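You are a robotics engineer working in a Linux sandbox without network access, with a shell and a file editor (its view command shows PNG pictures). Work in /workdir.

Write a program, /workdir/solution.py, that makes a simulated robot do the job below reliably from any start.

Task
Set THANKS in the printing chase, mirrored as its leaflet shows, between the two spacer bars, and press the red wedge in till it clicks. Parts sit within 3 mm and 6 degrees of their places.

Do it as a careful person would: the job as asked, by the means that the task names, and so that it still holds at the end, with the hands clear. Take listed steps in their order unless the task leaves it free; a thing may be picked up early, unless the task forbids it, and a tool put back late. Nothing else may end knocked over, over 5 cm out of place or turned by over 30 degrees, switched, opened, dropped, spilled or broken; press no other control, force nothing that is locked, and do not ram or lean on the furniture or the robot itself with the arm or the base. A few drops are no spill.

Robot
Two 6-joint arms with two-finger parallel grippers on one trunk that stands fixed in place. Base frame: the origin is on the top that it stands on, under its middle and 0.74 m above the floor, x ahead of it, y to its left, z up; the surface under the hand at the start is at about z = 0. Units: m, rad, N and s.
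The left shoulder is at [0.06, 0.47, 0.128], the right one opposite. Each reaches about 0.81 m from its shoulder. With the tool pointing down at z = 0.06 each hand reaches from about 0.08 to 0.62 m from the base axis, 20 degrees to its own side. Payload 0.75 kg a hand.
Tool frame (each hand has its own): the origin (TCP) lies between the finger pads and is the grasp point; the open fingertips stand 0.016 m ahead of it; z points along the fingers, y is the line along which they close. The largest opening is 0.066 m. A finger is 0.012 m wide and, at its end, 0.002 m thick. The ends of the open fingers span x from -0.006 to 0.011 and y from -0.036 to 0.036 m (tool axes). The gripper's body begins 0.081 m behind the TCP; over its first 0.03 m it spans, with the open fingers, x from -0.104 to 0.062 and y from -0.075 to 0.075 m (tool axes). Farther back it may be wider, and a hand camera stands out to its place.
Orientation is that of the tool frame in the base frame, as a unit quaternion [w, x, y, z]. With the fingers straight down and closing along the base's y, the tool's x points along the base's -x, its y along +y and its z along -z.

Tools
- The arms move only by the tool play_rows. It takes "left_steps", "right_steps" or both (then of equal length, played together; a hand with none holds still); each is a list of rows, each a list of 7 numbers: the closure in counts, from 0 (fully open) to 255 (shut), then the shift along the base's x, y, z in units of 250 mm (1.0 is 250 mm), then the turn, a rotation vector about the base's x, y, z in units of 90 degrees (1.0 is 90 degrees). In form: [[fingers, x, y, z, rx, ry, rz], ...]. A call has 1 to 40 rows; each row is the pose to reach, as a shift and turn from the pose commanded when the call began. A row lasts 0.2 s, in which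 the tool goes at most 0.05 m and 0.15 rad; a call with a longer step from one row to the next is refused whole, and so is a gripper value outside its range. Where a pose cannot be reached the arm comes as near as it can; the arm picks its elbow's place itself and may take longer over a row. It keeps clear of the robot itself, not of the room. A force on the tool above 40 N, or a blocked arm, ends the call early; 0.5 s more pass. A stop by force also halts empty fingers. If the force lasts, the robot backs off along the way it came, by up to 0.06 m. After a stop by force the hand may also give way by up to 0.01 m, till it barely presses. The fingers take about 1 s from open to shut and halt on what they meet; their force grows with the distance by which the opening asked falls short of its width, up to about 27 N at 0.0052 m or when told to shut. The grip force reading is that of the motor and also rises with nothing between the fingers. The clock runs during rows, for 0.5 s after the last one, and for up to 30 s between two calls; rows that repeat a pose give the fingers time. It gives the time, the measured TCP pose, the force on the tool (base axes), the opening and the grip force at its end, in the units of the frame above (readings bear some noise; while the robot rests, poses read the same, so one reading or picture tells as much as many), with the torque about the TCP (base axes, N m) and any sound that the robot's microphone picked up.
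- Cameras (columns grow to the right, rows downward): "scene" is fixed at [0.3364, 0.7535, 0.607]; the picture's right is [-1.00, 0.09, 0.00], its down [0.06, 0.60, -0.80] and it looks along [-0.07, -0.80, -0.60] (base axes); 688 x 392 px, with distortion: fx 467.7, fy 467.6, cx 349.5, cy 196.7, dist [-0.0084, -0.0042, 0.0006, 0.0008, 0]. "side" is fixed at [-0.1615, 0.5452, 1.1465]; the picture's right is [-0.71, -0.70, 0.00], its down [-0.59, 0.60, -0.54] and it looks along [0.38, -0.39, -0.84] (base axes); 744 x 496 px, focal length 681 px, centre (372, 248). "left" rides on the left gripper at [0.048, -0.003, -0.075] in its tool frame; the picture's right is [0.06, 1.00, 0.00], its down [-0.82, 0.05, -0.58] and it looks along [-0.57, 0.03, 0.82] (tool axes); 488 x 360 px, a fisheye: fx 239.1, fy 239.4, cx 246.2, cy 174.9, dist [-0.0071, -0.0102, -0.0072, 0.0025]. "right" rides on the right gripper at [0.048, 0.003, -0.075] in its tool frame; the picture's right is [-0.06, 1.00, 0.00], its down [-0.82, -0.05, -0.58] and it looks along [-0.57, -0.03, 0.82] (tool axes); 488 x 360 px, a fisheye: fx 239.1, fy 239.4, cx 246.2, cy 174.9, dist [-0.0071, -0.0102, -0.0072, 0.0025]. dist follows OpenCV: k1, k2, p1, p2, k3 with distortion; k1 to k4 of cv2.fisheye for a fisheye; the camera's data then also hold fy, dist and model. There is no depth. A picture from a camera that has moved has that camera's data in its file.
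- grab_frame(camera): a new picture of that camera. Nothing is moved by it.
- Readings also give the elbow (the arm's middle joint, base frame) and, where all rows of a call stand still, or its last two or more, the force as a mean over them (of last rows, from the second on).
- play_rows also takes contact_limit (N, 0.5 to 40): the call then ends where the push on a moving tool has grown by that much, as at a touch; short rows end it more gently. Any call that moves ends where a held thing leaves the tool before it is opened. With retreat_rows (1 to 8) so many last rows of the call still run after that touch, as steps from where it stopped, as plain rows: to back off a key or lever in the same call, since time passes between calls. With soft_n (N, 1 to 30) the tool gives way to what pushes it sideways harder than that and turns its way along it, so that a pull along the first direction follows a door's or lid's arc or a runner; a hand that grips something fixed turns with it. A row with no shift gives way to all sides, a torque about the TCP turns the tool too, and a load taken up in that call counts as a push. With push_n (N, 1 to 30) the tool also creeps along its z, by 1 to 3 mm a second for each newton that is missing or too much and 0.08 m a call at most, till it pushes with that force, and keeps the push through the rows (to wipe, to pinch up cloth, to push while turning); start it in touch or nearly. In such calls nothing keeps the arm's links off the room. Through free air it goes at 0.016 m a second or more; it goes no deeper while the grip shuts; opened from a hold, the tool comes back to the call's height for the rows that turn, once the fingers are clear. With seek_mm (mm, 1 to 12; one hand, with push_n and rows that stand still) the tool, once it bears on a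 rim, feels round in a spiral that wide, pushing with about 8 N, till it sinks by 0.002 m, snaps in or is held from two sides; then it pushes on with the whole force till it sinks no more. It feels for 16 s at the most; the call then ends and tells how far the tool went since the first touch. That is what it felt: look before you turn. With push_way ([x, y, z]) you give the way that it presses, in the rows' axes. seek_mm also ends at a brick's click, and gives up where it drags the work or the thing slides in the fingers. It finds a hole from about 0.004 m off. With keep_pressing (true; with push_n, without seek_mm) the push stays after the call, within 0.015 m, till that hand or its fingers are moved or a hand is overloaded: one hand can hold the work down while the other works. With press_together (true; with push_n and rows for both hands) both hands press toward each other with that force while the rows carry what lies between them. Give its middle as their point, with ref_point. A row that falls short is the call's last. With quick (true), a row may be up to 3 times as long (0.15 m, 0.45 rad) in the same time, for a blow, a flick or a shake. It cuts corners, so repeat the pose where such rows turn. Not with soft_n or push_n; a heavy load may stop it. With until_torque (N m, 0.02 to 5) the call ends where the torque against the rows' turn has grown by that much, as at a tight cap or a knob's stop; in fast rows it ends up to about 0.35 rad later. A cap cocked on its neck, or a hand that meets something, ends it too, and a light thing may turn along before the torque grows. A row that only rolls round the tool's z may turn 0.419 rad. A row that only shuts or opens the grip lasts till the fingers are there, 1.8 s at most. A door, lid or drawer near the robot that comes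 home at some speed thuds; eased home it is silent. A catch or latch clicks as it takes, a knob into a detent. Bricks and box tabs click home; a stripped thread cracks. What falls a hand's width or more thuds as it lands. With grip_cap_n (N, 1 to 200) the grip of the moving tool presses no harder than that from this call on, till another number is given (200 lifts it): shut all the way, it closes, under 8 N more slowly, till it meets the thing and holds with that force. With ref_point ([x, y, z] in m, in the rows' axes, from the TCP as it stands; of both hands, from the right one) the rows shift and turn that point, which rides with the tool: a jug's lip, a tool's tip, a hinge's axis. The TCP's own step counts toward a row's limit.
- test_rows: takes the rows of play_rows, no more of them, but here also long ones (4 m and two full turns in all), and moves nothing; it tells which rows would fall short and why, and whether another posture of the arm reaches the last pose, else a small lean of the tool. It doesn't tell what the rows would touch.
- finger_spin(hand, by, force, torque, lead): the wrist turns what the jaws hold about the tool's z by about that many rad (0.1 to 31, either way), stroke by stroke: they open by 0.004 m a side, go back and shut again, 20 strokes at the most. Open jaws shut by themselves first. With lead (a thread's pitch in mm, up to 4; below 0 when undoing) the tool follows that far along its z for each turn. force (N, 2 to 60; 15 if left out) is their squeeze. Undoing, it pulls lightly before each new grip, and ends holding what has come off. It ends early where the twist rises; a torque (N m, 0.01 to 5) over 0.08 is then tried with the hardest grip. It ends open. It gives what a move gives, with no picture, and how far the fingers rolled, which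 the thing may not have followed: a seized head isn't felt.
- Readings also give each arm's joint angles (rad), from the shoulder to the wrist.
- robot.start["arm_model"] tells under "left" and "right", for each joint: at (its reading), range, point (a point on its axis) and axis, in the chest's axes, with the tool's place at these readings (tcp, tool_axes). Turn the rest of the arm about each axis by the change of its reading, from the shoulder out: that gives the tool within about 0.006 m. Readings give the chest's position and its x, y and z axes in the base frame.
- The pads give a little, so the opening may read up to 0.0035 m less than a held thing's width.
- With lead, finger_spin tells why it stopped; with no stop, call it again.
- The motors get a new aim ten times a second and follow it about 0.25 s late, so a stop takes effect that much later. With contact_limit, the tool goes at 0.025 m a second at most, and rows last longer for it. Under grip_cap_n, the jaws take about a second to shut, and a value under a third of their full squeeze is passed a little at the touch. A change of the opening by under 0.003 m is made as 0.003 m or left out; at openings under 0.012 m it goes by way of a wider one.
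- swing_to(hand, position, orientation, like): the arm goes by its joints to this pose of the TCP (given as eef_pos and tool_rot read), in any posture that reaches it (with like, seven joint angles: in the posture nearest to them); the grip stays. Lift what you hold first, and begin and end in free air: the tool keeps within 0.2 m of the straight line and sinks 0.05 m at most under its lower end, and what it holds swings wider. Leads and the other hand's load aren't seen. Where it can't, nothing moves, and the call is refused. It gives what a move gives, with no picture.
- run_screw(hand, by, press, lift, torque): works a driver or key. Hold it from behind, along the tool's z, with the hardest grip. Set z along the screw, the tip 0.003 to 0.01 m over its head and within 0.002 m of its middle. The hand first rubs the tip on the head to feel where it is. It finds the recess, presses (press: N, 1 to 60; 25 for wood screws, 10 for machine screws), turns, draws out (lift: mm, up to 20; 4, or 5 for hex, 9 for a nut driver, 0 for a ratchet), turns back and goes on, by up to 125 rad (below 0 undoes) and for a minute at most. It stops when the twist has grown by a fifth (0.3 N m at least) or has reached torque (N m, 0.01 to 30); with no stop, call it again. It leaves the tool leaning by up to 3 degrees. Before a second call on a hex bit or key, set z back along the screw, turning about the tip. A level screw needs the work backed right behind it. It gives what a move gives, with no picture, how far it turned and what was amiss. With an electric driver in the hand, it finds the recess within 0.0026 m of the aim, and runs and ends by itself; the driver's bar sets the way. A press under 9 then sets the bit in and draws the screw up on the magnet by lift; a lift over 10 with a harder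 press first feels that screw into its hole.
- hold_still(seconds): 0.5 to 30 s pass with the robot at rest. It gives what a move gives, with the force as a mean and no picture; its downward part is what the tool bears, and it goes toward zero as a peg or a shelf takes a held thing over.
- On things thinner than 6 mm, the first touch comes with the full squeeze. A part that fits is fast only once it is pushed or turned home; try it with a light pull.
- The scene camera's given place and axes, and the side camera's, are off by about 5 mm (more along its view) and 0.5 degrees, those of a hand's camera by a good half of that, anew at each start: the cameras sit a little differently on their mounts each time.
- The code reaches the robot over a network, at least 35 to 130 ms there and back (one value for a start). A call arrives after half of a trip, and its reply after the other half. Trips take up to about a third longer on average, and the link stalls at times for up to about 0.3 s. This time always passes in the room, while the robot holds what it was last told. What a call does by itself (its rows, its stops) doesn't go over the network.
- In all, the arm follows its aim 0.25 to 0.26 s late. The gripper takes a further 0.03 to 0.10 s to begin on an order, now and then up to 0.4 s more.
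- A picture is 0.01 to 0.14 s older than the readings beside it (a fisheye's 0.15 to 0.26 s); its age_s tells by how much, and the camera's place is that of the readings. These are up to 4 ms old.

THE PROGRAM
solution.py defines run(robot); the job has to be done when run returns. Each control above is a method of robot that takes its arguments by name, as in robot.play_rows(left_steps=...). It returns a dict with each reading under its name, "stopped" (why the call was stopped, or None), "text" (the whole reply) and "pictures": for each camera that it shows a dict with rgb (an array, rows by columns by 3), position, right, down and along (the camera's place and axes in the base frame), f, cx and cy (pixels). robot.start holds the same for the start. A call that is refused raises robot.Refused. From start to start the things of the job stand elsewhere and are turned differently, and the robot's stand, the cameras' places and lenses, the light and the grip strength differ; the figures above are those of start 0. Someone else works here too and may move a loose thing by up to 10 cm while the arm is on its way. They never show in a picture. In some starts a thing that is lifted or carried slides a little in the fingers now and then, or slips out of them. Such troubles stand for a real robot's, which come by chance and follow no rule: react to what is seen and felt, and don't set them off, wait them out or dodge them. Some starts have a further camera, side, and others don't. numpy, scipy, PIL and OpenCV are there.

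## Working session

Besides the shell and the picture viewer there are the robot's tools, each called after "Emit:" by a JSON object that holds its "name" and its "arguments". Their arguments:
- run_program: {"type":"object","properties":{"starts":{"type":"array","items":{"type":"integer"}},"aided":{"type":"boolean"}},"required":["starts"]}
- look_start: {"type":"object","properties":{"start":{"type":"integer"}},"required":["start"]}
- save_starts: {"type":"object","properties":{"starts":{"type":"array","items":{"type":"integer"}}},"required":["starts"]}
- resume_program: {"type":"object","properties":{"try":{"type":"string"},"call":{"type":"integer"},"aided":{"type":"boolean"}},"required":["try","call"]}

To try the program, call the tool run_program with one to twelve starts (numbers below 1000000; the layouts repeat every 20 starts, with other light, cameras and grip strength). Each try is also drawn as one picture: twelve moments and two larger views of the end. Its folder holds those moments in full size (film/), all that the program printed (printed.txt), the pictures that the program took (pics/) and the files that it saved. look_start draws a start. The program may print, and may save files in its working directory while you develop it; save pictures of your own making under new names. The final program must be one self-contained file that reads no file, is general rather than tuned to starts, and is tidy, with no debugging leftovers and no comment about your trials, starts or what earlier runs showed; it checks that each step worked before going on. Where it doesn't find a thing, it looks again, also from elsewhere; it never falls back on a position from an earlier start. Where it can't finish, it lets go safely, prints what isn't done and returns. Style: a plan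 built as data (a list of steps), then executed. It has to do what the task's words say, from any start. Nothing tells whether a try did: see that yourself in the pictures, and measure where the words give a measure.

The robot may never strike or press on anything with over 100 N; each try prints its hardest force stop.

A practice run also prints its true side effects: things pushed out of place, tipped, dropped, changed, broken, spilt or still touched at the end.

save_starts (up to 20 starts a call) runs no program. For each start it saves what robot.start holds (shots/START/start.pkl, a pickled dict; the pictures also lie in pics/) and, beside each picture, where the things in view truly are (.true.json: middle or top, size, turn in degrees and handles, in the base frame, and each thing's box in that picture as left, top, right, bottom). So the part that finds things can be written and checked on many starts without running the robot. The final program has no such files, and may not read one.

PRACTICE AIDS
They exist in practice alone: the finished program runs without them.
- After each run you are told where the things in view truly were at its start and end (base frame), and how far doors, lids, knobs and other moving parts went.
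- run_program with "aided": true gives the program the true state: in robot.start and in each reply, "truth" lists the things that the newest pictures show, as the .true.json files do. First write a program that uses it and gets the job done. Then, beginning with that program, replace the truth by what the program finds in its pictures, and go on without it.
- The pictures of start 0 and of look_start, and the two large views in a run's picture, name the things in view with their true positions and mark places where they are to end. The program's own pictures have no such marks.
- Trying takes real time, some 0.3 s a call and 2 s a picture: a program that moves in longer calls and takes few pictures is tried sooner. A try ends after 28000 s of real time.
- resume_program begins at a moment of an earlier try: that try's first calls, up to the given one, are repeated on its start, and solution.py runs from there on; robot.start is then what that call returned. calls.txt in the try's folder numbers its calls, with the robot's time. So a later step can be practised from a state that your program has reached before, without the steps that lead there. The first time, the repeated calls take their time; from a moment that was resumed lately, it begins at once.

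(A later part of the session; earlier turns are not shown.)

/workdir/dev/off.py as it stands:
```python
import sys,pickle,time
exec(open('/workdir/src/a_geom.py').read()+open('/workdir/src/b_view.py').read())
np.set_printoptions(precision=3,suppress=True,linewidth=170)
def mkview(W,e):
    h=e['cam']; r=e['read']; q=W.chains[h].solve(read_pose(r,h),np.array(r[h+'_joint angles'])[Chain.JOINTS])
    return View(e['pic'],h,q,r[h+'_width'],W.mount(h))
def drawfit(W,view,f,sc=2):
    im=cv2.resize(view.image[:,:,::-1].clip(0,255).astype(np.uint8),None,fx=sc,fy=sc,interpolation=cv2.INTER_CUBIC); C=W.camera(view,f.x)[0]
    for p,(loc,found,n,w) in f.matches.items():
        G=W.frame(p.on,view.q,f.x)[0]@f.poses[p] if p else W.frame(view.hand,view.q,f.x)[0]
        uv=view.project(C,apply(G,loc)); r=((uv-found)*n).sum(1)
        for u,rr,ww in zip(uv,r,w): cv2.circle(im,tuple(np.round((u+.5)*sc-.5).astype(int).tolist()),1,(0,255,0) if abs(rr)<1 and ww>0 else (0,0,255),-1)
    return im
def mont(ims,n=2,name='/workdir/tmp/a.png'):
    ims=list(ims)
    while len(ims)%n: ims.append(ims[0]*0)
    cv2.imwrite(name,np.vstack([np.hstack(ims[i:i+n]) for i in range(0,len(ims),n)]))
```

```bash
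cd /workdir; cat src/d_job.py
```

```text
# ---------------------------------------------------------------- the job

# How far a part may be from where it is thought to be, in its own axes.
RESTING = np.array([6 * MM, 6 * MM, 2 * MM, .3 * DEG, .3 * DEG, 10 * DEG])
SEATED = np.array([1.5 * MM, 1.5 * MM, .3 * MM, .2 * DEG, .2 * DEG, 2 * DEG])
HELD = np.array([3 * MM, 1.5 * MM, 2 * MM, 1 * DEG, 3 * DEG, 1 * DEG])
FIXED = np.full(6, 1e-6)

SYMMETRIC = ('H', 'N', 'S', 'bar', 'wedge')
WORD = 'SKNAHT'  # from the robot's left to its right

Grip = collections.namedtuple('Grip', 'arm local size opening direct cost')


def clearance(points, bodies):
    """The least distance of points from bodies; below zero inside one."""
    least = 1.
    for shape, G in bodies:
        beyond = np.abs(apply(inv(G), points)[:, None] - shape.middles) - shape.halves
        least = min(least, (norm(np.maximum(beyond, 0), axis=2) + np.minimum(beyond.max(2), 0)).min())
    return least


def finger_points(opening):
    points = [(x, side * (opening / 2 / MM + out), 16 - up)
              for up in (0, 4, 8, 13, 19, 26) for x in np.linspace(-1.3 - .36 * up, 8.8 + .2 * up, 4)
              for out in (0, 2 + .44 * up) for side in (1, -1)]
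    return np.array(points) * MM


def leaflet_overlap(G):
    """How far the hand's body may reach into the room that the leaning leaflet can take up."""
    body = apply(G, [(x, y * side, -.085) for x, y in ((-.104, .04), (.062, .04), (0, .075)) for side in (1, -1)])
    return max(0, (body[:, 0] - .47 - .55 * body[:, 2]).max())


class Job:
    def __init__(self, robot):
        self.world = World(robot.start)
        self.left, self.right = self.arms = [Arm(robot, self.world, hand) for hand in ('left', 'right')]
        self.chase = self.world.chase

    def use(self, arm):
        for other in self.arms:
            if other is not arm:
                other.park()

    def bodies(self, but=None):
        return [(p.shape, self.world.where(p)) for p in self.world.parts + [self.chase]
                if p is not but and p.on in ('table', 'chase')]

    # -- seeing

    def find_chase(self, view, fingers=False):
        world, camera = self.world, self.world.camera(view)[0]
        turn = world.x[world.PLACE[2]] if self.chase.on else 0
        yaws = np.round(turn / (5 * DEG) + np.arange(-3, 4)) * 5 * DEG
        score, seed = max((view.search(camera, CHASE, z, (.33, .33, .33), yaws, cell=2 * MM)[0]
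                           for z in (.005, .02, .035)), key=lambda hit: hit[0])
        was, self.chase.on = self.chase.on, 'chase'
        if self.chase in world.observe(view, {self.chase: FIXED}, reaches=(12, 8, 5, 3, 3), seed=seed, fingers=fingers)[0]:
            return True
        self.chase.on = was
        return False

    def calibrate(self, hand):
        """Learn an arm's errors from pictures of its fingers and of the chase."""
        arm, world = getattr(self, hand), self.world
        side = 1 if hand == 'left' else -1
        self.use(arm)
        for y in (.04, .08, -.01):
            y = side * y if not self.chase.on else side * max(.02, y - .04 + side * world.x[world.PLACE[1]])
            arm.travel(pointing(.33, y, .13, 0), .1)
            world.observe(arm.look(), {}, reaches=(16, 12, 8, 4, 3), fingers=True)
            if self.find_chase(arm.look(), fingers=True):
                break
        else:
            raise Setback('the chase was not found')
        x, y = world.x[world.PLACE[:2]]
        for dx, dy, z, yaw, lean in ((0, .03, .09, -45, 0), (0, .05, .08, -90, 0), (0, .03, .09, -170, 0),
                                     (0, .2, .12, -90, 0), (-.12, .03, .07, -90, 0), (0, .08, .05, -90, 0)):
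            goal = pointing(x + dx, side * max(.02, side * y + dy), z, side * yaw * DEG, lean * DEG)
            arm.travel(goal)
            world.observe(arm.look(), {self.chase: FIXED}, reaches=(12, 8, 5, 3, 3), fingers=True)

    def survey(self, view):
        """Find the loose parts in a picture; gives those that were seen."""
        world, camera, hits = self.world, self.world.camera(view)[0], []
        for name, shape in LETTERS.items():
            yaws = np.arange(-180, 0 if name in SYMMETRIC else 180, 10) * DEG
            hits += [(score - .68, shape, G) for score, G in view.search(camera, shape, FLOOR + .023, (.6, .4, -1), yaws)]
        hits += [(score - .6, BAR, G) for score, G in view.search(camera, BAR, FLOOR + .016, (1, 0, -1), np.arange(-90, 90, 4) * DEG, 2)]
        for patch in view.patches(-.2, .15, 25):
            covers = [view.cover(camera, WEDGE, lie, patch) for lie in WEDGE_LIES]
            score, G = max(covers, key=lambda hit: hit[0])
            hits.append((score - .7, WEDGE, G))
        before, spreads = {p: (p.on, p.local) for p in world.parts}, {}
        for merit, shape, G in sorted(hits, key=lambda hit: -hit[0]):
            free = [p for p in world.parts if p.shape is shape and p.on in ('table', None) and p not in spreads]
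            taken = [(p.shape, world.where(p)) for p in world.parts if p in spreads or p.on == 'chase']
            if merit < 0 or not free or G[0, 3] > .5 or clearance(apply(G, shape.corners.mean(0)[None]), taken) < 2 * MM:
                continue
            part = min(free, key=lambda p: norm(p.local[:2, 3] - G[:2, 3]) if p.on else 15 * MM)
            part.on, part.local = 'table', G
            spreads[part] = np.abs(G[:3, :3].T) @ RESTING.reshape(2, 3).T
            spreads[part] = spreads[part].T.ravel()
        seen = world.observe(view, spreads, reaches=(10, 6, 4, 3))[0]
        for part in spreads:
            if part not in seen:
                part.on, part.local = before[part]
        return seen

    def refit(self, arm, part):
        """Measure a resting part again from close by."""
        part.local = shifted(part.local, z=FLOOR - apply(part.local, part.shape.corners)[:, 2].min())
        spread = (np.abs(part.local[:3, :3].T) @ RESTING.reshape(2, 3).T).T.ravel()
        return part in self.world.observe(arm.look(), {part: spread}, reaches=(12, 8, 5, 3, 3))[0]

    def locate(self, name):
        def known():
            return [p for p in self.world.parts if p.name == name and p.on == 'table']

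        y = self.world.x[self.world.PLACE[1]]
        spots = [(self.left, .33, y + .25), (self.left, .33, y + .17), (self.left, .22, y + .1), (self.left, .2, y + .22),
                 (self.right, .33, y - .25), (self.right, .33, y - .17), (self.right, .22, y - .1)]
        for arm, x, y in spots[::1] if name in LETTERS else spots[4:] + spots[:4]:
            if known():
                break
            self.use(arm)
            side = 1 if arm is self.left else -1
            arm.travel(pointing(x, side * max(.03, side * y - .03), .15, -side * np.pi / 2))
            self.survey(arm.look())
        if not known():
            raise Setback(f'{name} was not found')
        return min(known(), key=lambda p: abs(p.local[1, 3] - y))

    def watch_chase(self, arm):
        """Measure the chase, what is in it and what the hand holds."""
        spreads = {p: SEATED for p in self.world.parts if p.on == 'chase'}
        spreads[self.chase] = FIXED
        if arm.held:
            spreads[arm.held] = HELD
        return self.world.observe(arm.look(), spreads)

    # -- gripping

    def slots(self, part, place):
        x, y = place
        return [flat(x * MM, y * MM, BED * MM, yaw * DEG) for yaw in ((-90, 90) if part.name in SYMMETRIC else (-90,))]

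    def choose_grip(self, part, place):
        G, shape, options = self.world.where(part), part.shape, []
        others, chase = self.bodies(but=part), self.world.where(self.chase)
        depth = {'bar': 6.5, 'wedge': 9}.get(part.name, 10) * MM
        for turn in (0, 2) + ((1, 3) if part.name in LETTERS else ()):
            size = 2 * shape.halves[-1][1 - turn % 2]
            for along in {'bar': (36, 45), 'wedge': (0,)}.get(part.name, (0, 4, -4)):
                local = flat(yaw=turn * np.pi / 2) @ pointing(-along * MM, 0, shape.high[2] - depth, 0)
                for arm in self.arms:
                    q = arm.joints(G @ local)
                    if q is None or arm.joints(shifted(G @ local, z=.05)) is None:
                        continue
                    direct = turn % 2 == 0 and self.choose_slot(arm, part, local, place) is not None
                    for spare in (12 * MM, 7 * MM):
                        room = clearance(apply(G @ local, finger_points(size + spare)), others)
                        cost = (5 * (not direct) + 3 * max(0, 2.5 - room / MM) + leaflet_overlap(G @ local) / (5 * MM)
                                + .5 * (spare < 10 * MM) + .1 * abs(along) + .3 * abs(q[5]) + turn % 2)
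                        options.append(Grip(arm, local, size, size + spare, direct, cost))
        if not options:
            raise Setback(f'{part.name} is out of reach')
        return min(options, key=lambda grip: grip.cost)

    def choose_slot(self, arm, part, local, place):
        chase, options = self.world.where(self.chase), []
        for slot in self.slots(part, place):
            q = arm.joints(shifted(chase @ slot @ local, z=.04), margin=.12)
            if q is not None:
                options.append((abs(q[5]), slot))
        return min(options, key=lambda option: option[0])[1] if options else None

    def pick(self, part, grip):
        arm, world = grip.arm, self.world
        self.use(arm)
        arm.rise(50 * MM)
        arm.grip(OPEN)
        before = world.where(part)
        arm.travel(shifted(before @ grip.local, z=.04))
        if not self.refit(arm, part) or norm(gap(world.where(part), before)[:2]) > 8 * MM:
            part.on = None
            self.survey(arm.look())
            raise Setback(f'{part.name} has moved')
        arm.grip(grip.opening)
        arm.settle(shifted(world.where(part) @ grip.local, z=15 * MM), .8 * MM, 3)
        if not self.refit(arm, part):
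            part.on = None
            raise Setback(f'{part.name} has moved')
        goal = world.where(part) @ grip.local
        arm.settle(shifted(goal, z=13 * MM), .6 * MM, 3)
        arm.settle(goal, .5 * MM, 4, 5 * MM)
        arm.grip(0)
        if not -4.5 * MM < arm.width - grip.size < 2 * MM:
            arm.grip(grip.opening)
            part.on = None
            raise Setback(f'{part.name} was missed')
        arm.held, part.on, part.local = part, arm.hand, inv(arm.tool) @ world.where(part)
        arm.rise(46 * MM)

    def release(self, arm, on, spare=6 * MM):
        part = arm.held
        G = inv(self.world.frame(on)[0]) @ arm.tool @ part.local
        arm.grip(arm.width + 2 * MM + spare)
        arm.held, part.on = None, on
        part.local = flat(*G[:2, 3], BED * MM if on == 'chase' else FLOOR, yaw_of(G))

    def stage(self, arm):
        """Set the held part down on the bare table where both hands reach."""
        part, others = arm.held, self.bodies()
        options = []
        for y in np.arange(-.06, .07, .02):
            for yaw in (-90, 90):
                G = flat(.19, y, 1 * MM, yaw * DEG)
                q = arm.joints(G @ inv(part.local))
                if q is not None:
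                    options.append((abs(q[5]) + 5 * abs(y) + 200 * max(0, .05 - clearance(G[None, :3, 3], others)), G))
        G = min(options, key=lambda option: option[0])[1]
        arm.travel(shifted(G @ inv(part.local), z=45 * MM), 46 * MM)
        self.watch_chase(arm)
        arm.settle(G @ inv(part.local), MM, 2, 8 * MM)
        self.release(arm, 'table')
        arm.rise(50 * MM)

    def place(self, arm, place, way):
        """Lower the held part into the chase by these offsets from its place."""
        part, world = arm.held, self.world
        slot = self.choose_slot(arm, part, inv(part.local), place)

        def goal(x, y, z):
            return world.where(self.chase) @ shifted(slot, x * MM, y * MM, z * MM) @ inv(part.local)

        arm.travel(goal(*way[0][:2], 34), 46 * MM)
        self.watch_chase(arm)
        for x, y, z, kind in way:
            if kind == 'push':
                arm.settle(goal(x, y, z), .3 * MM, 2, 3 * MM)
                world.unsettle_chase(MM)
            else:
                arm.settle(goal(x, y, z), .4 * MM, 4, 5 * MM)
            if kind == 'look':
                self.watch_chase(arm)
                arm.settle(goal(x, y, z), .4 * MM, 4, 5 * MM)

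    def fetch(self, name, place):
        while True:
            part = self.locate(name)
            grip = self.choose_grip(part, place)
            self.pick(part, grip)
            if grip.direct:
                return grip.arm
            self.stage(grip.arm)

    # -- the steps

    def set_part(self, name, place, way):
        arm = self.fetch(name, place)
        self.place(arm, place, way)
        self.release(arm, 'chase', 3 * MM)
        arm.rise(50 * MM)
        arm.grip(OPEN)
        self.watch_chase(arm)

    def push_bar(self):
        arm, world = self.right, self.world
        self.use(arm)
        bar = min((p for p in world.parts if p.name == 'bar' and p.on == 'chase'), key=lambda p: p.local[0, 3])

        def goal(x, z):
            return world.where(self.chase) @ pointing(x * MM, 0, z * MM, np.pi / 2)

        start = bar.local[0, 3] / MM - 7 - 4.5 - 3
        arm.travel(goal(start, 50))
        arm.grip(0)
        self.watch_chase(arm)
        arm.settle(goal(start, 22.5), .5 * MM, 4, 6 * MM)
        arm.settle(goal(FAR - 68 - 4.5 + .7, 22.5), .3 * MM, 3, 2 * MM)
        world.unsettle_chase(MM)
        bar.local[0, 3] = (FAR - 61) * MM
        arm.move(goal(FAR - 68 - 7, 24))
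        arm.rise(50 * MM)
        arm.grip(OPEN)
        self.watch_chase(arm)

    def lock(self, place, way):
        arm = self.fetch('wedge', place)
        self.place(arm, place, way)
        reply = arm.send([[arm.closure, 0, 0, 0, 0, 0, 0]] * 20, push_n=20)
        print(reply['text'])
        self.release(arm, 'chase')
        arm.rise(60 * MM)
        arm.rise(60 * MM)
        arm.grip(OPEN)
        self.watch_chase(arm)

    def withdraw(self):
        for arm in self.arms:
            arm.park()


WEDGE_LIES = [pose(), pose((0, .017, .01), rot((np.pi / 2, 0, 0)))]


def letter_place(name):
    before = WORD[:WORD.index(name)]
    return FAR - 34, SIDE - sum(GLYPHS[other][0] for other in before) - GLYPHS[name][0] / 2


BESIDE = [(-4, -4, 11, 'look'), (-4, -4, 3.5, 'go'), (0, 0, 3.5, 'push')]
LAST = [(-3, -4, 11, 'look'), (-3, -1.3, 11, 'look'), (-3, -1.3, 3.5, 'go'), (0, -1.3, 3.5, 'push')]
PLAN = [
    (Job.calibrate, 'left'),
    (Job.calibrate, 'right'),
    (Job.set_part, 'bar', (FAR - 7, 0), [(-5, 0, 11, 'look'), (-5, 0, 1.5, 'go'), (0, 0, 1.5, 'push')]),
    *[(Job.set_part, name, letter_place(name), LAST if name == WORD[-1] else BESIDE) for name in WORD],
    (Job.set_part, 'bar', (NEAR + 8.7, 0), [(0, 0, 26, 'look'), (0, 0, 11, 'look'), (0, 0, 3, 'go')]),
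    (Job.push_bar,),
    (Job.lock, (NOTCH + 10.9, 0), [(0, 0, 19, 'look'), (0, 0, 10, 'look'), (0, 0, .5, 'go')]),
    (Job.withdraw,),
]


def run(robot):
    job = Job(robot)
    for action, *arguments in PLAN:
        for attempt in range(4):
            try:
                action(job, *arguments)
                break
            except Setback as setback:
                print(setback)
                if any(arm.held for arm in job.arms):
                    return
        else:
            return
```

View /workdir/start0/pics/000_scene.png

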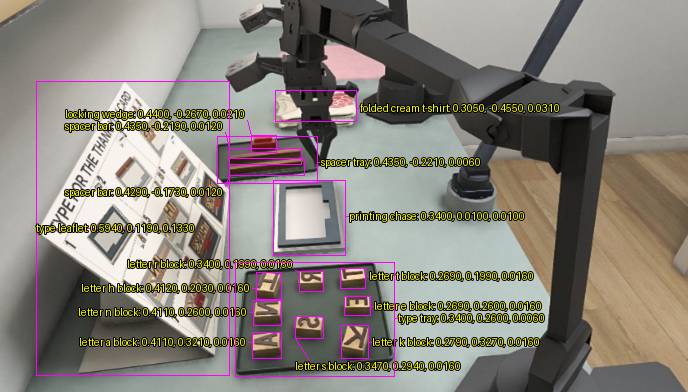

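```bash
cd /workdir; cat tmp/all.txt | cut -c1-330 | head -60; ls runs/009_start19 | head -50; cat dev/e6.py; cat tmp/h2.py
```

```text
0 ['scene', 'right', 'left', 'side'] [0.3193, 0.1521, 0.2538] [0.3303, -0.1232, 0.2469] [0.3364 0.7535 0.607 ] (392, 688, 3) (360, 488, 3) 239.1
    ('folded cream t-shirt', (0.305, -0.455, 0.031)) -89.0 [0.189, 0.229, 0.021]
    ('letter a block', (0.411, 0.321, 0.016)) -88.0 [0.028, 0.04, 0.023]
    ('letter e block', (0.269, 0.26, 0.016)) -94.0 [0.022, 0.04, 0.023]
    ('letter h block', (0.412, 0.203, 0.016)) -15.0 [0.031, 0.04, 0.023]
    ('letter k block', (0.279, 0.327, 0.016)) 161.0 [0.032, 0.04, 0.023]
    ('letter n block', (0.411, 0.26, 0.016)) -92.0 [0.03, 0.04, 0.023]
    ('letter r block', (0.34, 0.199, 0.016)) -94.0 [0.026, 0.04, 0.023]
    ('letter s block', (0.347, 0.294, 0.016)) 79.0 [0.024, 0.04, 0.023]
    ('letter t block', (0.269, 0.199, 0.016)) -88.0 [0.025, 0.04, 0.023]
    ('locking wedge', (0.44, -0.267, 0.021)) 7.0 [0.06, 0.02, 0.034]
    ('printing chase', (0.34, 0.01, 0.01)) -90.0 [0.215, 0.133, 0.02]
    ('spacer bar', (0.429, -0.173, 0.012)) 7.0 [0.169, 0.014, 0.016]
    ('spacer bar', (0.435, -0.219, 0.012)) 7.0 [0.169, 0.014, 0.016]
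    ('spacer tray', (0.435, -0.221, 0.006)) -83.0 [0.16, 0.23, 0.012]
    ('type leaflet', (0.594, 0.119, 0.133)) -87.0 [0.42, 0.193, 0.265]
    ('type tray', (0.34, 0.26, 0.006)) -90.0 [0.2, 0.23, 0.012]
1 ['scene', 'right', 'left', 'side'] [0.3038, 0.1814, 0.2851] [0.2839, -0.0446, 0.2483] [-0.1313  0.372   0.7694] (392, 688, 3) (360, 488, 3) 239.1
    ('letter a block', (0.42, 0.252, 0.016)) -176.0 [0.028, 0.04, 0.023]
    ('letter e block', (0.269, 0.26, 0.016)) -94.0 [0.022, 0.04, 0.023]
    ('letter h block', (0.397, 0.18, 0.016)) -92.0 [0.031, 0.04, 0.023]
    ('letter k block', (0.278, 0.333, 0.016)) -97.0 [0.032, 0.04, 0.023]
    ('letter n block', (0.326, 0.253, 0.016)) -106.0 [0.03, 0.04, 0.023]
    ('letter r block', (0.34, 0.199, 0.016)) -94.0 [0.026, 0.04, 0.023]
    ('letter s block', (0.335, 0.308, 0.016)) -107.0 [0.024, 0.04, 0.023]
    ('letter t block', (0.196, 0.059, 0.012)) -158.0 [0.025, 0.04, 0.023]
    ('locking wedge', (0.333, -0.255, 0.021)) -3.0 [0.06, 0.02, 0.034]
    ('printing chase', (0.34, 0.01, 0.01)) -90.0 [0.215, 0.133, 0.02]
    ('spacer bar', (0.336, -0.207, 0.012)) -3.0 [0.169, 0.014, 0.016]
    ('spacer bar', (0.338, -0.161, 0.012)) -3.0 [0.169, 0.014, 0.016]
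    ('spacer tray', (0.335, -0.209, 0.006)) -93.0 [0.16, 0.23, 0.012]
    ('type leaflet', (0.6, 0.036, 0.133)) -82.0 [0.42, 0.193, 0.265]
    ('type tray', (0.34, 0.26, 0.006)) -90.0 [0.2, 0.23, 0.012]
2 ['scene', 'right', 'left', 'side'] [0.37, 0.2867, 0.2659] [0.3345, -0.1089, 0.2494] [-0.1521 -0.3665  0.7516] (392, 688, 3) (360, 488, 3) 239.1
    ('folded cream t-shirt', (0.305, -0.455, 0.031)) -89.0 [0.189, 0.229, 0.021]
    ('letter a block', (0.401, 0.298, 0.016)) -22.0 [0.028, 0.04, 0.023]
    ('letter e block', (0.269, 0.26, 0.016)) -94.0 [0.022, 0.04, 0.023]
    ('letter h block', (0.34, 0.26, 0.016)) -87.0 [0.031, 0.04, 0.023]
    ('letter k block', (0.269, 0.321, 0.016)) -87.0 [0.032, 0.04, 0.023]
    ('letter n block', (0.402, 0.214, 0.016)) 30.0 [0.03, 0.04, 0.023]
    ('letter r block', (0.34, 0.199, 0.016)) -94.0 [0.026, 0.04, 0.023]
    ('letter s block', (0.34, 0.321, 0.016)) -92.0 [0.024, 0.04, 0.023]
    ('letter t block', (0.269, 0.199, 0.016)) -88.0 [0.025, 0.04, 0.023]
    ('locking wedge', (0.336, -0.275, 0.021)) -5.0 [0.06, 0.02, 0.034]
    ('printing chase', (0.34, 0.01, 0.01)) -90.0 [0.215, 0.133, 0.02]
    ('spacer bar', (0.34, -0.227, 0.012)) -5.0 [0.169, 0.014, 0.016]
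    ('spacer bar', (0.344, -0.181, 0.012)) -5.0 [0.169, 0.014, 0.016]
    ('spacer tray', (0.34, -0.229, 0.006)) -95.0 [0.16, 0.23, 0.012]
    ('type leaflet', (0.61, -0.015, 0.133)) -92.0 [0.42, 0.193, 0.265]
    ('type tray', (0.34, 0.26, 0.006)) -90.0 [0.2, 0.23, 0.012]
3 ['scene', 'right', 'left', 'side'] [0.317, 0.1578, 0.2725] [0.283, -0.0519, 0.2614] [-0.1789  1.1543  1.1566] (392, 688, 3) (360, 488, 3) 239.1
    ('letter a block', (0.348, 0.317, 0.016)) 106.0 [0.028, 0.04, 0.023]
    ('letter e block', (0.269, 0.26, 0.016)) -94.0 [0.022, 0.04, 0.023]
    ('letter h block', (0.413, 0.317, 0.016)) -21.0 [0.031, 0.04, 0.023]
    ('letter k block', (0.253, 0.311, 0.016)) -85.0 [0.032, 0.04, 0.023]
    ('letter n block', (0.412, 0.22, 0.016)) 138.0 [0.03, 0.04, 0.023]
    ('letter r block', (0.34, 0.199, 0.016)) -94.0 [0.026, 0.04, 0.023]
    ('letter s block', (0.432, 0.138, 0.012)) 179.0 [0.024, 0.04, 0.023]
    ('letter t block', (0.269, 0.199, 0.016)) -88.0 [0.025, 0.04, 0.023]
    ('locking wedge', (0.315, -0.252, 0.021)) -7.0 [0.06, 0.02, 0.034]
calls.txt
dbg.txt
film
film.png
log.pkl
pics
printed.txt
solution.py
v000.jpg
v001.jpg
v002.jpg
v003.jpg
v004.jpg
v005.jpg
v006.jpg
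v007.jpg
v008.jpg
v009.jpg
v010.jpg
v011.jpg
v012.jpg
v013.jpg
v014.jpg
v015.jpg
v016.jpg
v017.jpg
v018.jpg
v019.jpg
v020.jpg
v021.jpg
v022.jpg
v023.jpg
v024.jpg
v025.jpg
v026.jpg
v027.jpg
v028.jpg
v029.jpg
v030.jpg
v031.jpg
v032.jpg
v033.jpg
v034.jpg
v035.jpg
v036.jpg
v037.jpg
v038.jpg
v039.jpg
v040.jpg
v041.jpg
import pickle
def run(robot):
    W=World(robot.start); L=Arm(robot,W,'left'); A=Arm(robot,W,'right'); L.park(); log=[]
    A.travel(pointing(.35,-.1,.09,np.pi/2)); ch=A.chain
    u=A.q-A.DROOP*ch.load(A.q)+A.slack; units=np.repeat([.25,np.pi/2],3)
    def step(name,du,n=1,hold=1,**k):
        nonlocal u
        o=ch.forward(u)[0]; rows=[[0,*(gap(ch.forward(u+du*(i+1)/n)[0],o)/units if np.any(du) else np.zeros(6))] for i in range(n)]; rows+=rows[-1:]*hold
        r=A.send(rows,**k); u=u+du; log.append(dict(name=name,u=u.copy(),q=A.q.copy(),r={k:v for k,v in r.items() if k.startswith('right') or k=='time_s'}))
    d=np.array([1,1,1,1,-1,1.])*1e-3
    for name,n,hold,sg,k in (('a',1,0,1,{}),('b',1,4,-1,{}),('c',6,1,1,{}),('d',1,1,-1,dict(contact_limit=30)),('e',1,1,1,dict(quick=True))):
        step('pre',sg*d*30,4)
        for i in range(16): step(name,sg*d*3,n,hold,**k)
        for i in range(4): step(name+'still',d*0,1,3)
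    step('pre',-np.array([4,11,6,3,-2,6])*1e-3)
    for i in range(20): step('tiny',d*.02*(-1)**i)
    for i in range(5): step('still',d*0,1,3)
    pickle.dump(log,open('log.pkl','wb'))
exec(open('/workdir/dev/off.py').read())
np.set_printoptions(formatter={'float':lambda x:'%5.1f'%x})
L=pickle.load(open(f'runs/010_start19/log.pkl','rb')); st=pickle.load(open('shots/19/start.pkl','rb')); ch=Chain(st,'right')
for i,c in enumerate(L):
    if c['name'][0] in 'cde' and i%3: continue
    G,P,A=ch.forward(c['q']); J=np.vstack([np.cross(A,G[:3,3]-P).T,A.T]); r=c['r']; tau=J.T@np.r_[r['right_force'],r['right_torque']]
    e=gap(G,ch.forward(c['u'])[0])
    print('%-6s'%c['name'],'q-u',(c['q']-c['u'])*1e3,'tau',tau*10,'cart',e*1e3)
```

```bash
cd /workdir; python tmp/h2.py | cut -c1-150 | head -100
```

```text
pre    q-u [ -0.4   1.8  12.2  -5.9  -9.9  -6.1] tau [  3.8 -10.7  -9.8   0.2  -2.0  -1.2] cart [  0.2  -2.0  -4.4  -6.5  -2.3   7.0]
a      q-u [ -3.8   2.4  14.2   0.3 -10.8  -6.6] tau [ -4.7 -12.7  -9.1  -2.7  -0.5  -0.6] cart [  0.3  -2.6  -5.2  -4.3   3.5   2.3]
a      q-u [ -0.4   5.0  12.0  -3.9 -10.2  -3.0] tau [ -1.2  -9.7  -4.9  -1.3   1.2  -0.9] cart [ -0.2  -1.8  -5.9  -7.6   0.9   3.3]
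a      q-u [ -1.3   6.2  12.1  -1.7  -9.2  -5.5] tau [ -4.4  -8.8   2.1  -2.3   5.5   0.1] cart [ -0.3  -2.1  -6.4  -8.1   3.8   4.3]
a      q-u [ -1.8   5.4   8.6  -2.3  -6.3  -6.8] tau [  1.3  -7.0  -2.1   0.7   2.2  -0.7] cart [  0.2  -1.9  -5.0  -7.2   2.6   5.3]
a      q-u [ -0.2  10.0   3.5  -5.6  -1.0   3.4] tau [ -4.0  -5.5   3.1  -2.4   5.5  -0.7] cart [  0.2  -1.7  -5.8 -13.5   2.8  -1.9]
a      q-u [ -2.3  10.3   2.1  -4.1  -1.7   1.1] tau [  1.1  -8.7  -2.2  -0.3   1.8  -0.6] cart [  1.1  -1.7  -5.5 -11.1   3.1  -2.3]
a      q-u [ -2.6   7.7   1.0  -5.0  -1.3  -4.1] tau [ -0.9 -13.5 -11.5  -1.3  -2.1  -1.4] cart [  1.5  -1.6  -4.0  -8.5   0.4   3.0]
a      q-u [  0.1   5.8   6.0  -7.6  -7.7  -1.9] tau [ -3.3 -16.3 -11.5  -2.4  -0.7  -0.8] cart [  0.8  -1.3  -4.5  -7.5  -3.7   4.0]
a      q-u [ -2.5   4.6   8.1  -3.6  -8.6  -5.6] tau [ -5.6 -11.6 -10.9  -2.7  -2.8  -0.7] cart [  1.0  -1.8  -4.5  -5.0  -0.6   3.7]
a      q-u [ -0.9   0.6  13.1  -6.0 -10.9  -5.9] tau [ -1.6 -10.8  -8.1  -1.4  -0.4  -0.8] cart [  0.3  -2.4  -4.1  -5.2  -3.2   6.3]
a      q-u [ -3.5   0.7  14.8  -1.7 -13.0  -4.1] tau [ -2.4 -13.0  -8.1  -1.6   0.1  -0.9] cart [  0.6  -2.7  -4.5  -2.9  -0.1   0.3]
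a      q-u [ -1.2   0.3  14.8  -6.1 -13.5  -4.4] tau [  4.3 -10.0  -9.2   0.8  -1.8  -0.9] cart [  0.4  -2.5  -4.4  -4.4  -4.0   4.5]
a      q-u [ -3.3   9.2  10.4  -3.1  -1.7  -7.2] tau [  1.6  -4.2   4.5  -0.1   5.4  -0.6] cart [ -0.1  -4.0  -7.2 -15.9   7.7   4.8]
a      q-u [ -0.8   6.2   8.6  -5.1  -8.5  -3.9] tau [ -1.1 -10.5  -8.3  -1.2  -1.8  -1.1] cart [  0.4  -1.9  -5.4  -7.7  -0.6   4.3]
a      q-u [ -3.3   6.1   7.2  -2.5  -5.1   0.0] tau [  5.4  -8.3  -6.6   1.4  -1.0  -0.3] cart [  0.8  -2.4  -4.9  -8.2   2.5  -2.9]
a      q-u [ -2.9   3.8   7.6  -3.5  -8.7  -3.5] tau [  1.5 -10.0  -8.5  -0.4  -1.3  -0.7] cart [  1.3  -1.9  -4.0  -3.9  -1.4   1.1]
astill q-u [ -2.1   5.0   6.5  -5.2  -6.6  -2.0] tau [  0.6 -10.8  -8.2  -0.5  -0.8  -0.8] cart [  1.1  -2.0  -4.3  -6.7  -1.4   1.2]
astill q-u [ -3.3   6.1   6.4  -2.8  -5.8  -4.0] tau [ -4.1 -11.8  -8.1  -2.5  -0.1  -0.6] cart [  1.1  -2.2  -4.7  -6.7   1.4   1.2]
astill q-u [ -2.2   6.1   7.4  -4.7  -6.5  -2.3] tau [ -1.8  -7.2  -5.1  -1.7  -0.1  -0.6] cart [  0.9  -2.3  -5.0  -8.1   0.0   1.3]
astill q-u [ -2.2   5.9   8.4  -4.7  -7.3  -2.4] tau [ -2.9  -7.4  -3.8  -1.8   0.9  -0.6] cart [  0.8  -2.4  -5.2  -8.1   0.0   1.3]
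pre    q-u [  4.3  35.0  13.8   2.9  -2.8   4.7] tau [  2.6  20.1  10.9   1.7  -1.4   1.3] cart [ -5.3  -3.1 -20.2 -36.4  28.6  -1.5]
b      q-u [  3.9  32.8  13.6   2.6  -0.7  -0.0] tau [  0.1  12.7   2.2   1.0  -4.0   0.7] cart [ -5.2  -3.3 -19.2 -35.9  28.4   3.0]
b      q-u [  5.6  31.5  14.7  -4.5  -6.1   2.1] tau [ -0.3  10.7  -6.1   0.8  -9.3   0.4] cart [ -4.3  -2.9 -19.0 -35.4  19.7   4.7]
b      q-u [  6.4  34.3  16.2  -1.0  -3.3   2.8] tau [  3.9  20.4   9.5   2.1  -2.8   0.3] cart [ -5.7  -3.2 -20.7 -39.2  26.6   3.8]
b      q-u [  5.8  32.3  16.9   1.1  -2.8   5.5] tau [  1.9  16.3   6.2   1.9  -3.6   1.1] cart [ -5.9  -3.1 -20.0 -37.3  27.9  -0.2]
b      q-u [  5.4  35.5  11.5   3.8   2.5   5.5] tau [  1.6  18.9   9.5   1.6  -2.0   0.9] cart [ -5.9  -2.6 -19.9 -38.2  32.0  -1.2]
b      q-u [  6.8  33.8  14.3  -0.8  -2.5   6.4] tau [  2.9  16.5   9.5   1.7  -0.8   0.5] cart [ -5.5  -2.4 -20.0 -37.6  26.1   0.6]
b      q-u [  6.5  31.6  15.9   1.0  -4.8   6.4] tau [  4.7  14.3   1.5   3.1  -5.5   0.9] cart [ -5.5  -2.1 -19.5 -34.2  26.0  -0.4]
b      q-u [  3.8  33.3  16.6   5.7  -4.3   4.9] tau [  2.3  13.8   6.5   2.4  -2.0   1.2] cart [ -5.5  -2.5 -20.5 -33.6  31.5  -2.7]
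b      q-u [  6.8  30.7  17.1  -0.8  -5.9   7.8] tau [  2.0  12.4  12.3   1.5   3.0   0.9] cart [ -5.4  -2.0 -19.4 -34.3  24.3  -0.9]
b      q-u [  3.8  33.5  12.1   1.9  -0.6   5.0] tau [ -1.7  16.6  14.4   0.5   2.7   1.1] cart [ -4.4  -2.3 -19.3 -35.1  28.5  -1.7]
b      q-u [  6.3  32.5  13.9  -2.2  -3.4   3.7] tau [ -1.0   9.4   2.4  -0.2  -3.4   0.2] cart [ -4.6  -1.9 -19.4 -35.7  24.1   3.1]
b      q-u [  6.4  29.9  13.9   1.9  -4.0   5.1] tau [  0.9   3.4 -10.5   1.3  -9.0   0.9] cart [ -5.1  -1.1 -18.2 -30.8  25.5   0.8]
b      q-u [  5.7  29.8  19.2   2.7  -5.9   4.9] tau [  3.3  14.8   6.4   2.3  -2.8   0.8] cart [ -5.6  -2.0 -19.7 -32.8  28.2   0.0]
b      q-u [  6.6  31.5  15.6  -2.9  -1.9   6.6] tau [  0.8  15.0   0.3  -0.1  -6.5   0.6] cart [ -4.9  -2.2 -19.5 -37.7  25.3   0.6]
b      q-u [  6.7  31.4  16.2  -0.0   0.6   4.0] tau [ -1.1  14.9   3.8  -0.0  -4.2   0.8] cart [ -5.8  -2.3 -19.6 -38.2  29.5   2.7]
b      q-u [  6.6  28.8  14.4  -2.5  -1.4   5.2] tau [  2.0  12.6  -3.5   1.5  -8.4  -0.0] cart [ -4.7  -1.7 -17.9 -34.5  23.8   1.9]
bstill q-u [  5.5  28.6  13.0  -0.5  -0.1   3.6] tau [ -1.0   9.1  -3.8   0.1  -6.9   0.4] cart [ -4.5  -1.7 -17.4 -33.1  25.2   1.9]
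bstill q-u [  5.8  28.1  13.5  -0.4  -0.0   4.0] tau [  3.1   8.6  -6.3   2.1  -8.7   0.5] cart [ -4.7  -1.7 -17.3 -33.1  25.2   1.9]
bstill q-u [  6.4  27.0  14.0  -2.7  -1.1   5.1] tau [  3.9  13.4  -2.5   2.5  -7.8   0.5] cart [ -4.5  -1.7 -16.9 -33.1  22.3   1.9]
bstill q-u [  5.0  25.5  15.1  -1.0  -2.9   3.3] tau [  3.6   5.4  -7.2   1.6  -7.9   0.3] cart [ -4.2  -1.8 -16.5 -30.3  22.4   1.9]
pre    q-u [ -1.7   3.3   9.4  -3.8  -9.0  -2.3] tau [  1.0 -11.9  -9.1  -0.7  -0.9  -1.0] cart [  0.7  -1.7  -4.3  -5.1  -0.8   1.3]
c      q-u [ -1.0   6.9   8.7  -7.3  -1.7  -3.5] tau [ -4.7  -4.1   4.4  -1.9   4.9  -0.4] cart [  0.1  -3.1  -5.8 -15.2   2.5   4.5]
c      q-u [ -0.2   7.3   4.0  -2.7  -4.8  -2.8] tau [  1.6 -11.9  -5.1  -0.3   1.3  -0.8] cart [  0.2  -0.8  -4.6  -6.7   1.6   3.2]
c      q-u [ -1.6   7.9   7.7  -2.5  -5.6  -5.0] tau [ -3.4  -4.7   0.9  -2.2   2.9  -1.0] cart [  0.1  -2.0  -5.9  -9.2   3.7   3.9]
c      q-u [ -4.6   5.3   7.4  -3.5  -7.3  -5.6] tau [ -1.6 -11.4  -8.3  -1.9  -0.4  -1.1] cart [  1.7  -2.5  -4.6  -5.9   0.2   1.7]
c      q-u [ -1.5   7.2   5.5  -0.1  -2.8  -4.5] tau [ -0.9  -7.3   1.1  -0.3   3.6  -0.6] cart [ -0.3  -1.7  -4.9  -7.9   5.4   2.8]
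cstill q-u [  1.0   7.2   5.7  -4.6  -6.1  -2.0] tau [ -5.4  -9.7  -6.9  -1.8  -0.3  -0.7] cart [ -0.2  -1.2  -5.1  -8.0   0.0   4.1]
pre    q-u [  5.2  34.1  14.5   0.8  -2.3   3.5] tau [  3.2  20.3  11.5   2.4  -1.7   0.8] cart [ -5.5  -3.3 -20.0 -37.8  27.2   1.4]
d      q-u [  6.3  33.7  14.0  -1.0  -0.6   5.6] tau [ -1.3  14.8   0.1   0.1  -6.3   1.0] cart [ -5.6  -3.1 -19.8 -39.2  26.6   0.9]
d      q-u [  7.0  31.1  16.3  -0.9  -1.8   5.2] tau [  2.6  16.0   4.7   0.8  -3.5   0.2] cart [ -5.9  -2.8 -19.3 -37.6  26.1   2.0]
d      q-u [  4.2  29.6  15.7  -0.9  -3.4   5.2] tau [  4.6  13.7   1.5   2.4  -5.9   0.3] cart [ -4.4  -2.8 -18.5 -34.3  24.3  -0.9]
d      q-u [  6.2  34.6   9.3   0.6   2.1   3.8] tau [  0.5  17.1  14.2   1.0   2.4   0.7] cart [ -4.9  -1.4 -19.1 -36.4  28.3   2.2]
d      q-u [  5.9  35.5  12.9   2.3   1.5   5.5] tau [  0.3  19.0   8.7   1.0  -2.7   0.8] cart [ -5.5  -1.8 -20.6 -38.2  32.3  -0.1]
dstill q-u [  8.8  30.5  15.4  -2.4  -4.1   7.4] tau [  0.2  12.1  -0.0   0.7  -5.7   0.3] cart [ -5.4  -0.9 -19.0 -34.5  23.8   1.9]
pre    q-u [ -3.6   4.8   3.2  -3.3  -0.2  -4.1] tau [ -0.1 -11.6 -11.1  -1.5  -2.8  -1.2] cart [  1.3  -2.2  -3.2  -8.0   2.0   1.4]
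e      q-u [ -2.4   3.7  11.5  -4.5  -9.8  -5.9] tau [ -0.7 -13.2 -13.7  -1.4  -3.8  -1.3] cart [  0.8  -2.4  -5.1  -6.7  -0.4   4.3]
e      q-u [ -1.9   2.4  10.8  -1.0  -8.9  -5.2] tau [ -2.4 -10.0 -10.8  -0.6  -3.2  -1.1] cart [  0.1  -1.8  -4.2  -3.9   1.6   3.1]
e      q-u [  0.0   5.3   4.2  -3.2  -3.5  -4.3] tau [ -1.5  -9.2  -4.1  -1.1   1.9  -0.7] cart [  0.0  -1.0  -3.7  -6.4   0.8   5.2]
e      q-u [ -0.4   0.9   8.5  -6.3  -7.7  -6.1] tau [ -4.2  -7.3  -5.8  -2.8  -0.2  -1.2] cart [  0.5  -1.7  -2.9  -4.3  -4.1   7.3]
e      q-u [ -0.9   3.7   3.9  -7.9  -4.6  -1.3] tau [ -1.8 -10.8  -8.0  -1.9  -0.7  -0.9] cart [  1.3  -1.5  -3.0  -6.6  -4.5   2.7]
estill q-u [ -0.8   4.3   7.0  -5.2  -6.4  -3.5] tau [ -3.9  -8.9  -2.3  -1.8   2.1  -0.6] cart [  0.5  -1.8  -4.1  -6.6  -1.4   4.1]
pre    q-u [  3.1  15.7  14.7  -1.4  -6.5   2.1] tau [ -0.1   5.3   6.7  -0.5   1.9   0.0] cart [ -3.4  -3.0 -11.4 -20.9  12.1   1.0]
tiny   q-u [  3.1  15.6  14.6  -1.4  -6.2   2.1] tau [  1.5   8.4   7.8   0.3   1.7   0.5] cart [ -3.4  -3.0 -11.3 -20.9  12.0   1.0]
tiny   q-u [  3.1  15.9  13.7  -1.4  -5.6   2.2] tau [  3.4   6.2   7.8   1.1   2.6   0.5] cart [ -3.3  -2.9 -11.2 -20.9  12.1   1.0]
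tiny   q-u [  3.1  15.8  13.5  -1.4  -5.4   2.2] tau [ -0.6   2.3   5.4  -0.9   2.5   0.1] cart [ -3.3  -2.9 -11.1 -20.9  12.0   1.0]
tiny   q-u [  3.0  16.2  12.7  -1.4  -5.1   2.2] tau [ -5.0   5.7   7.7  -2.6   2.6   0.2] cart [ -3.2  -2.8 -11.1 -20.9  12.1   1.0]
tiny   q-u [  3.0  16.1  12.6  -1.4  -4.8   2.2] tau [  1.9   5.9   6.7   0.6   2.2   0.5] cart [ -3.2  -2.8 -11.0 -20.9  12.0   1.0]
tiny   q-u [  2.8  16.2  12.2  -1.4  -4.4   2.0] tau [ -0.5   7.1   7.5  -1.0   2.0   0.3] cart [ -3.1  -2.8 -10.9 -20.9  12.1   1.0]
tiny   q-u [  3.1  16.4  10.9  -1.5  -3.5   2.3] tau [  2.8   1.9   3.0   0.5   1.1  -0.2] cart [ -3.1  -2.6 -10.7 -20.9  12.0   1.0]
tiny   q-u [  2.9  16.6  10.6  -1.5  -3.3   2.2] tau [ -0.5   0.8   3.8  -0.5   2.0   0.3] cart [ -3.0  -2.6 -10.7 -20.9  12.1   1.0]
tiny   q-u [  2.1  16.2  11.0   0.5  -3.6   0.7] tau [  3.0   5.8   5.4   1.3   1.1   0.6] cart [ -3.0  -2.6 -10.6 -19.5  13.4   1.0]
tiny   q-u [  2.2  16.5  10.5   0.5  -3.4   0.8] tau [  0.9   5.5   6.0   0.0   1.7   0.1] cart [ -3.0  -2.5 -10.6 -19.5  13.5   0.9]
tiny   q-u [  2.0  16.6  10.1   0.5  -3.0   0.7] tau [  4.0   1.8   3.6   1.4   1.7   0.2] cart [ -2.9  -2.5 -10.5 -19.5  13.4   1.0]
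tiny   q-u [  2.0  16.6  10.1   0.5  -3.0   0.7] tau [ -0.1   1.6   4.0  -0.0   1.7   0.1] cart [ -2.9  -2.5 -10.5 -19.5  13.4   0.9]
tiny   q-u [  2.0  16.4   9.9   0.5  -2.8   0.7] tau [  0.1   5.0   2.4  -0.1  -0.8   0.1] cart [ -2.9  -2.5 -10.4 -19.5  13.4   1.0]
tiny   q-u [  1.9  16.6   9.6   0.5  -2.6   0.6] tau [ -0.6  -0.0   0.3   0.2  -0.3   0.4] cart [ -2.8  -2.5 -10.4 -19.5  13.5   0.9]
tiny   q-u [  2.0  16.8   9.0   0.5  -2.2   0.7] tau [  3.4   0.1   2.4   1.5   1.4   0.4] cart [ -2.8  -2.4 -10.3 -19.5  13.4   0.9]
tiny   q-u [  2.0  16.8   9.0   0.5  -2.2   0.7] tau [ -0.3   1.9   2.4  -0.4   0.7   0.3] cart [ -2.8  -2.4 -10.3 -19.5  13.5   0.9]
tiny   q-u [  2.0  16.6   8.9   0.5  -1.9   0.7] tau [ -5.3   1.5   1.0  -2.1  -0.3   0.4] cart [ -2.8  -2.4 -10.2 -19.5  13.4   0.9]
tiny   q-u [  1.8  16.8   8.6   0.5  -1.8   0.6] tau [ -0.4   0.5  -0.2  -0.5  -0.7   0.2] cart [ -2.7  -2.4 -10.2 -19.5  13.5   0.9]
tiny   q-u [  1.8  16.8   8.6   0.5  -1.8   0.5] tau [ -0.1   1.0  -1.0   0.0  -1.6   0.5] cart [ -2.7  -2.4 -10.2 -19.5  13.4   0.9]
tiny   q-u [  1.5  16.7   8.7   0.5  -1.8   0.3] tau [  1.3   3.5   2.9   0.6   0.6   0.4] cart [ -2.6  -2.5 -10.2 -19.5  13.5   0.9]
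still  q-u [  1.5  16.7   8.7   0.5  -1.8   0.3] tau [ -4.0   0.1   0.5  -1.8   0.3   0.1] cart [ -2.6  -2.5 -10.2 -19.5  13.5   0.9]
still  q-u [  1.3  16.9   8.4   0.4  -1.7   0.1] tau [ -2.0   0.1  -0.8  -0.6  -0.8  -0.0] cart [ -2.5  -2.5 -10.2 -19.5  13.5   0.9]
still  q-u [  1.3  16.8   8.3   0.4  -1.4   0.1] tau [  1.2   1.3  -0.3   0.3  -1.0   0.4] cart [ -2.5  -2.5 -10.1 -19.5  13.5   0.9]
still  q-u [  1.5  17.1   7.8   0.4  -1.2   0.3] tau [  4.2  -0.7  -0.1   1.7   0.4   0.0] cart [ -2.5  -2.4 -10.1 -19.5  13.5   0.9]
still  q-u [  1.5  17.1   7.8   0.4  -1.2   0.3] tau [  2.5   5.3   4.1   1.1   0.5   0.7] cart [ -2.5  -2.4 -10.1 -19.5  13.5   0.9]
```

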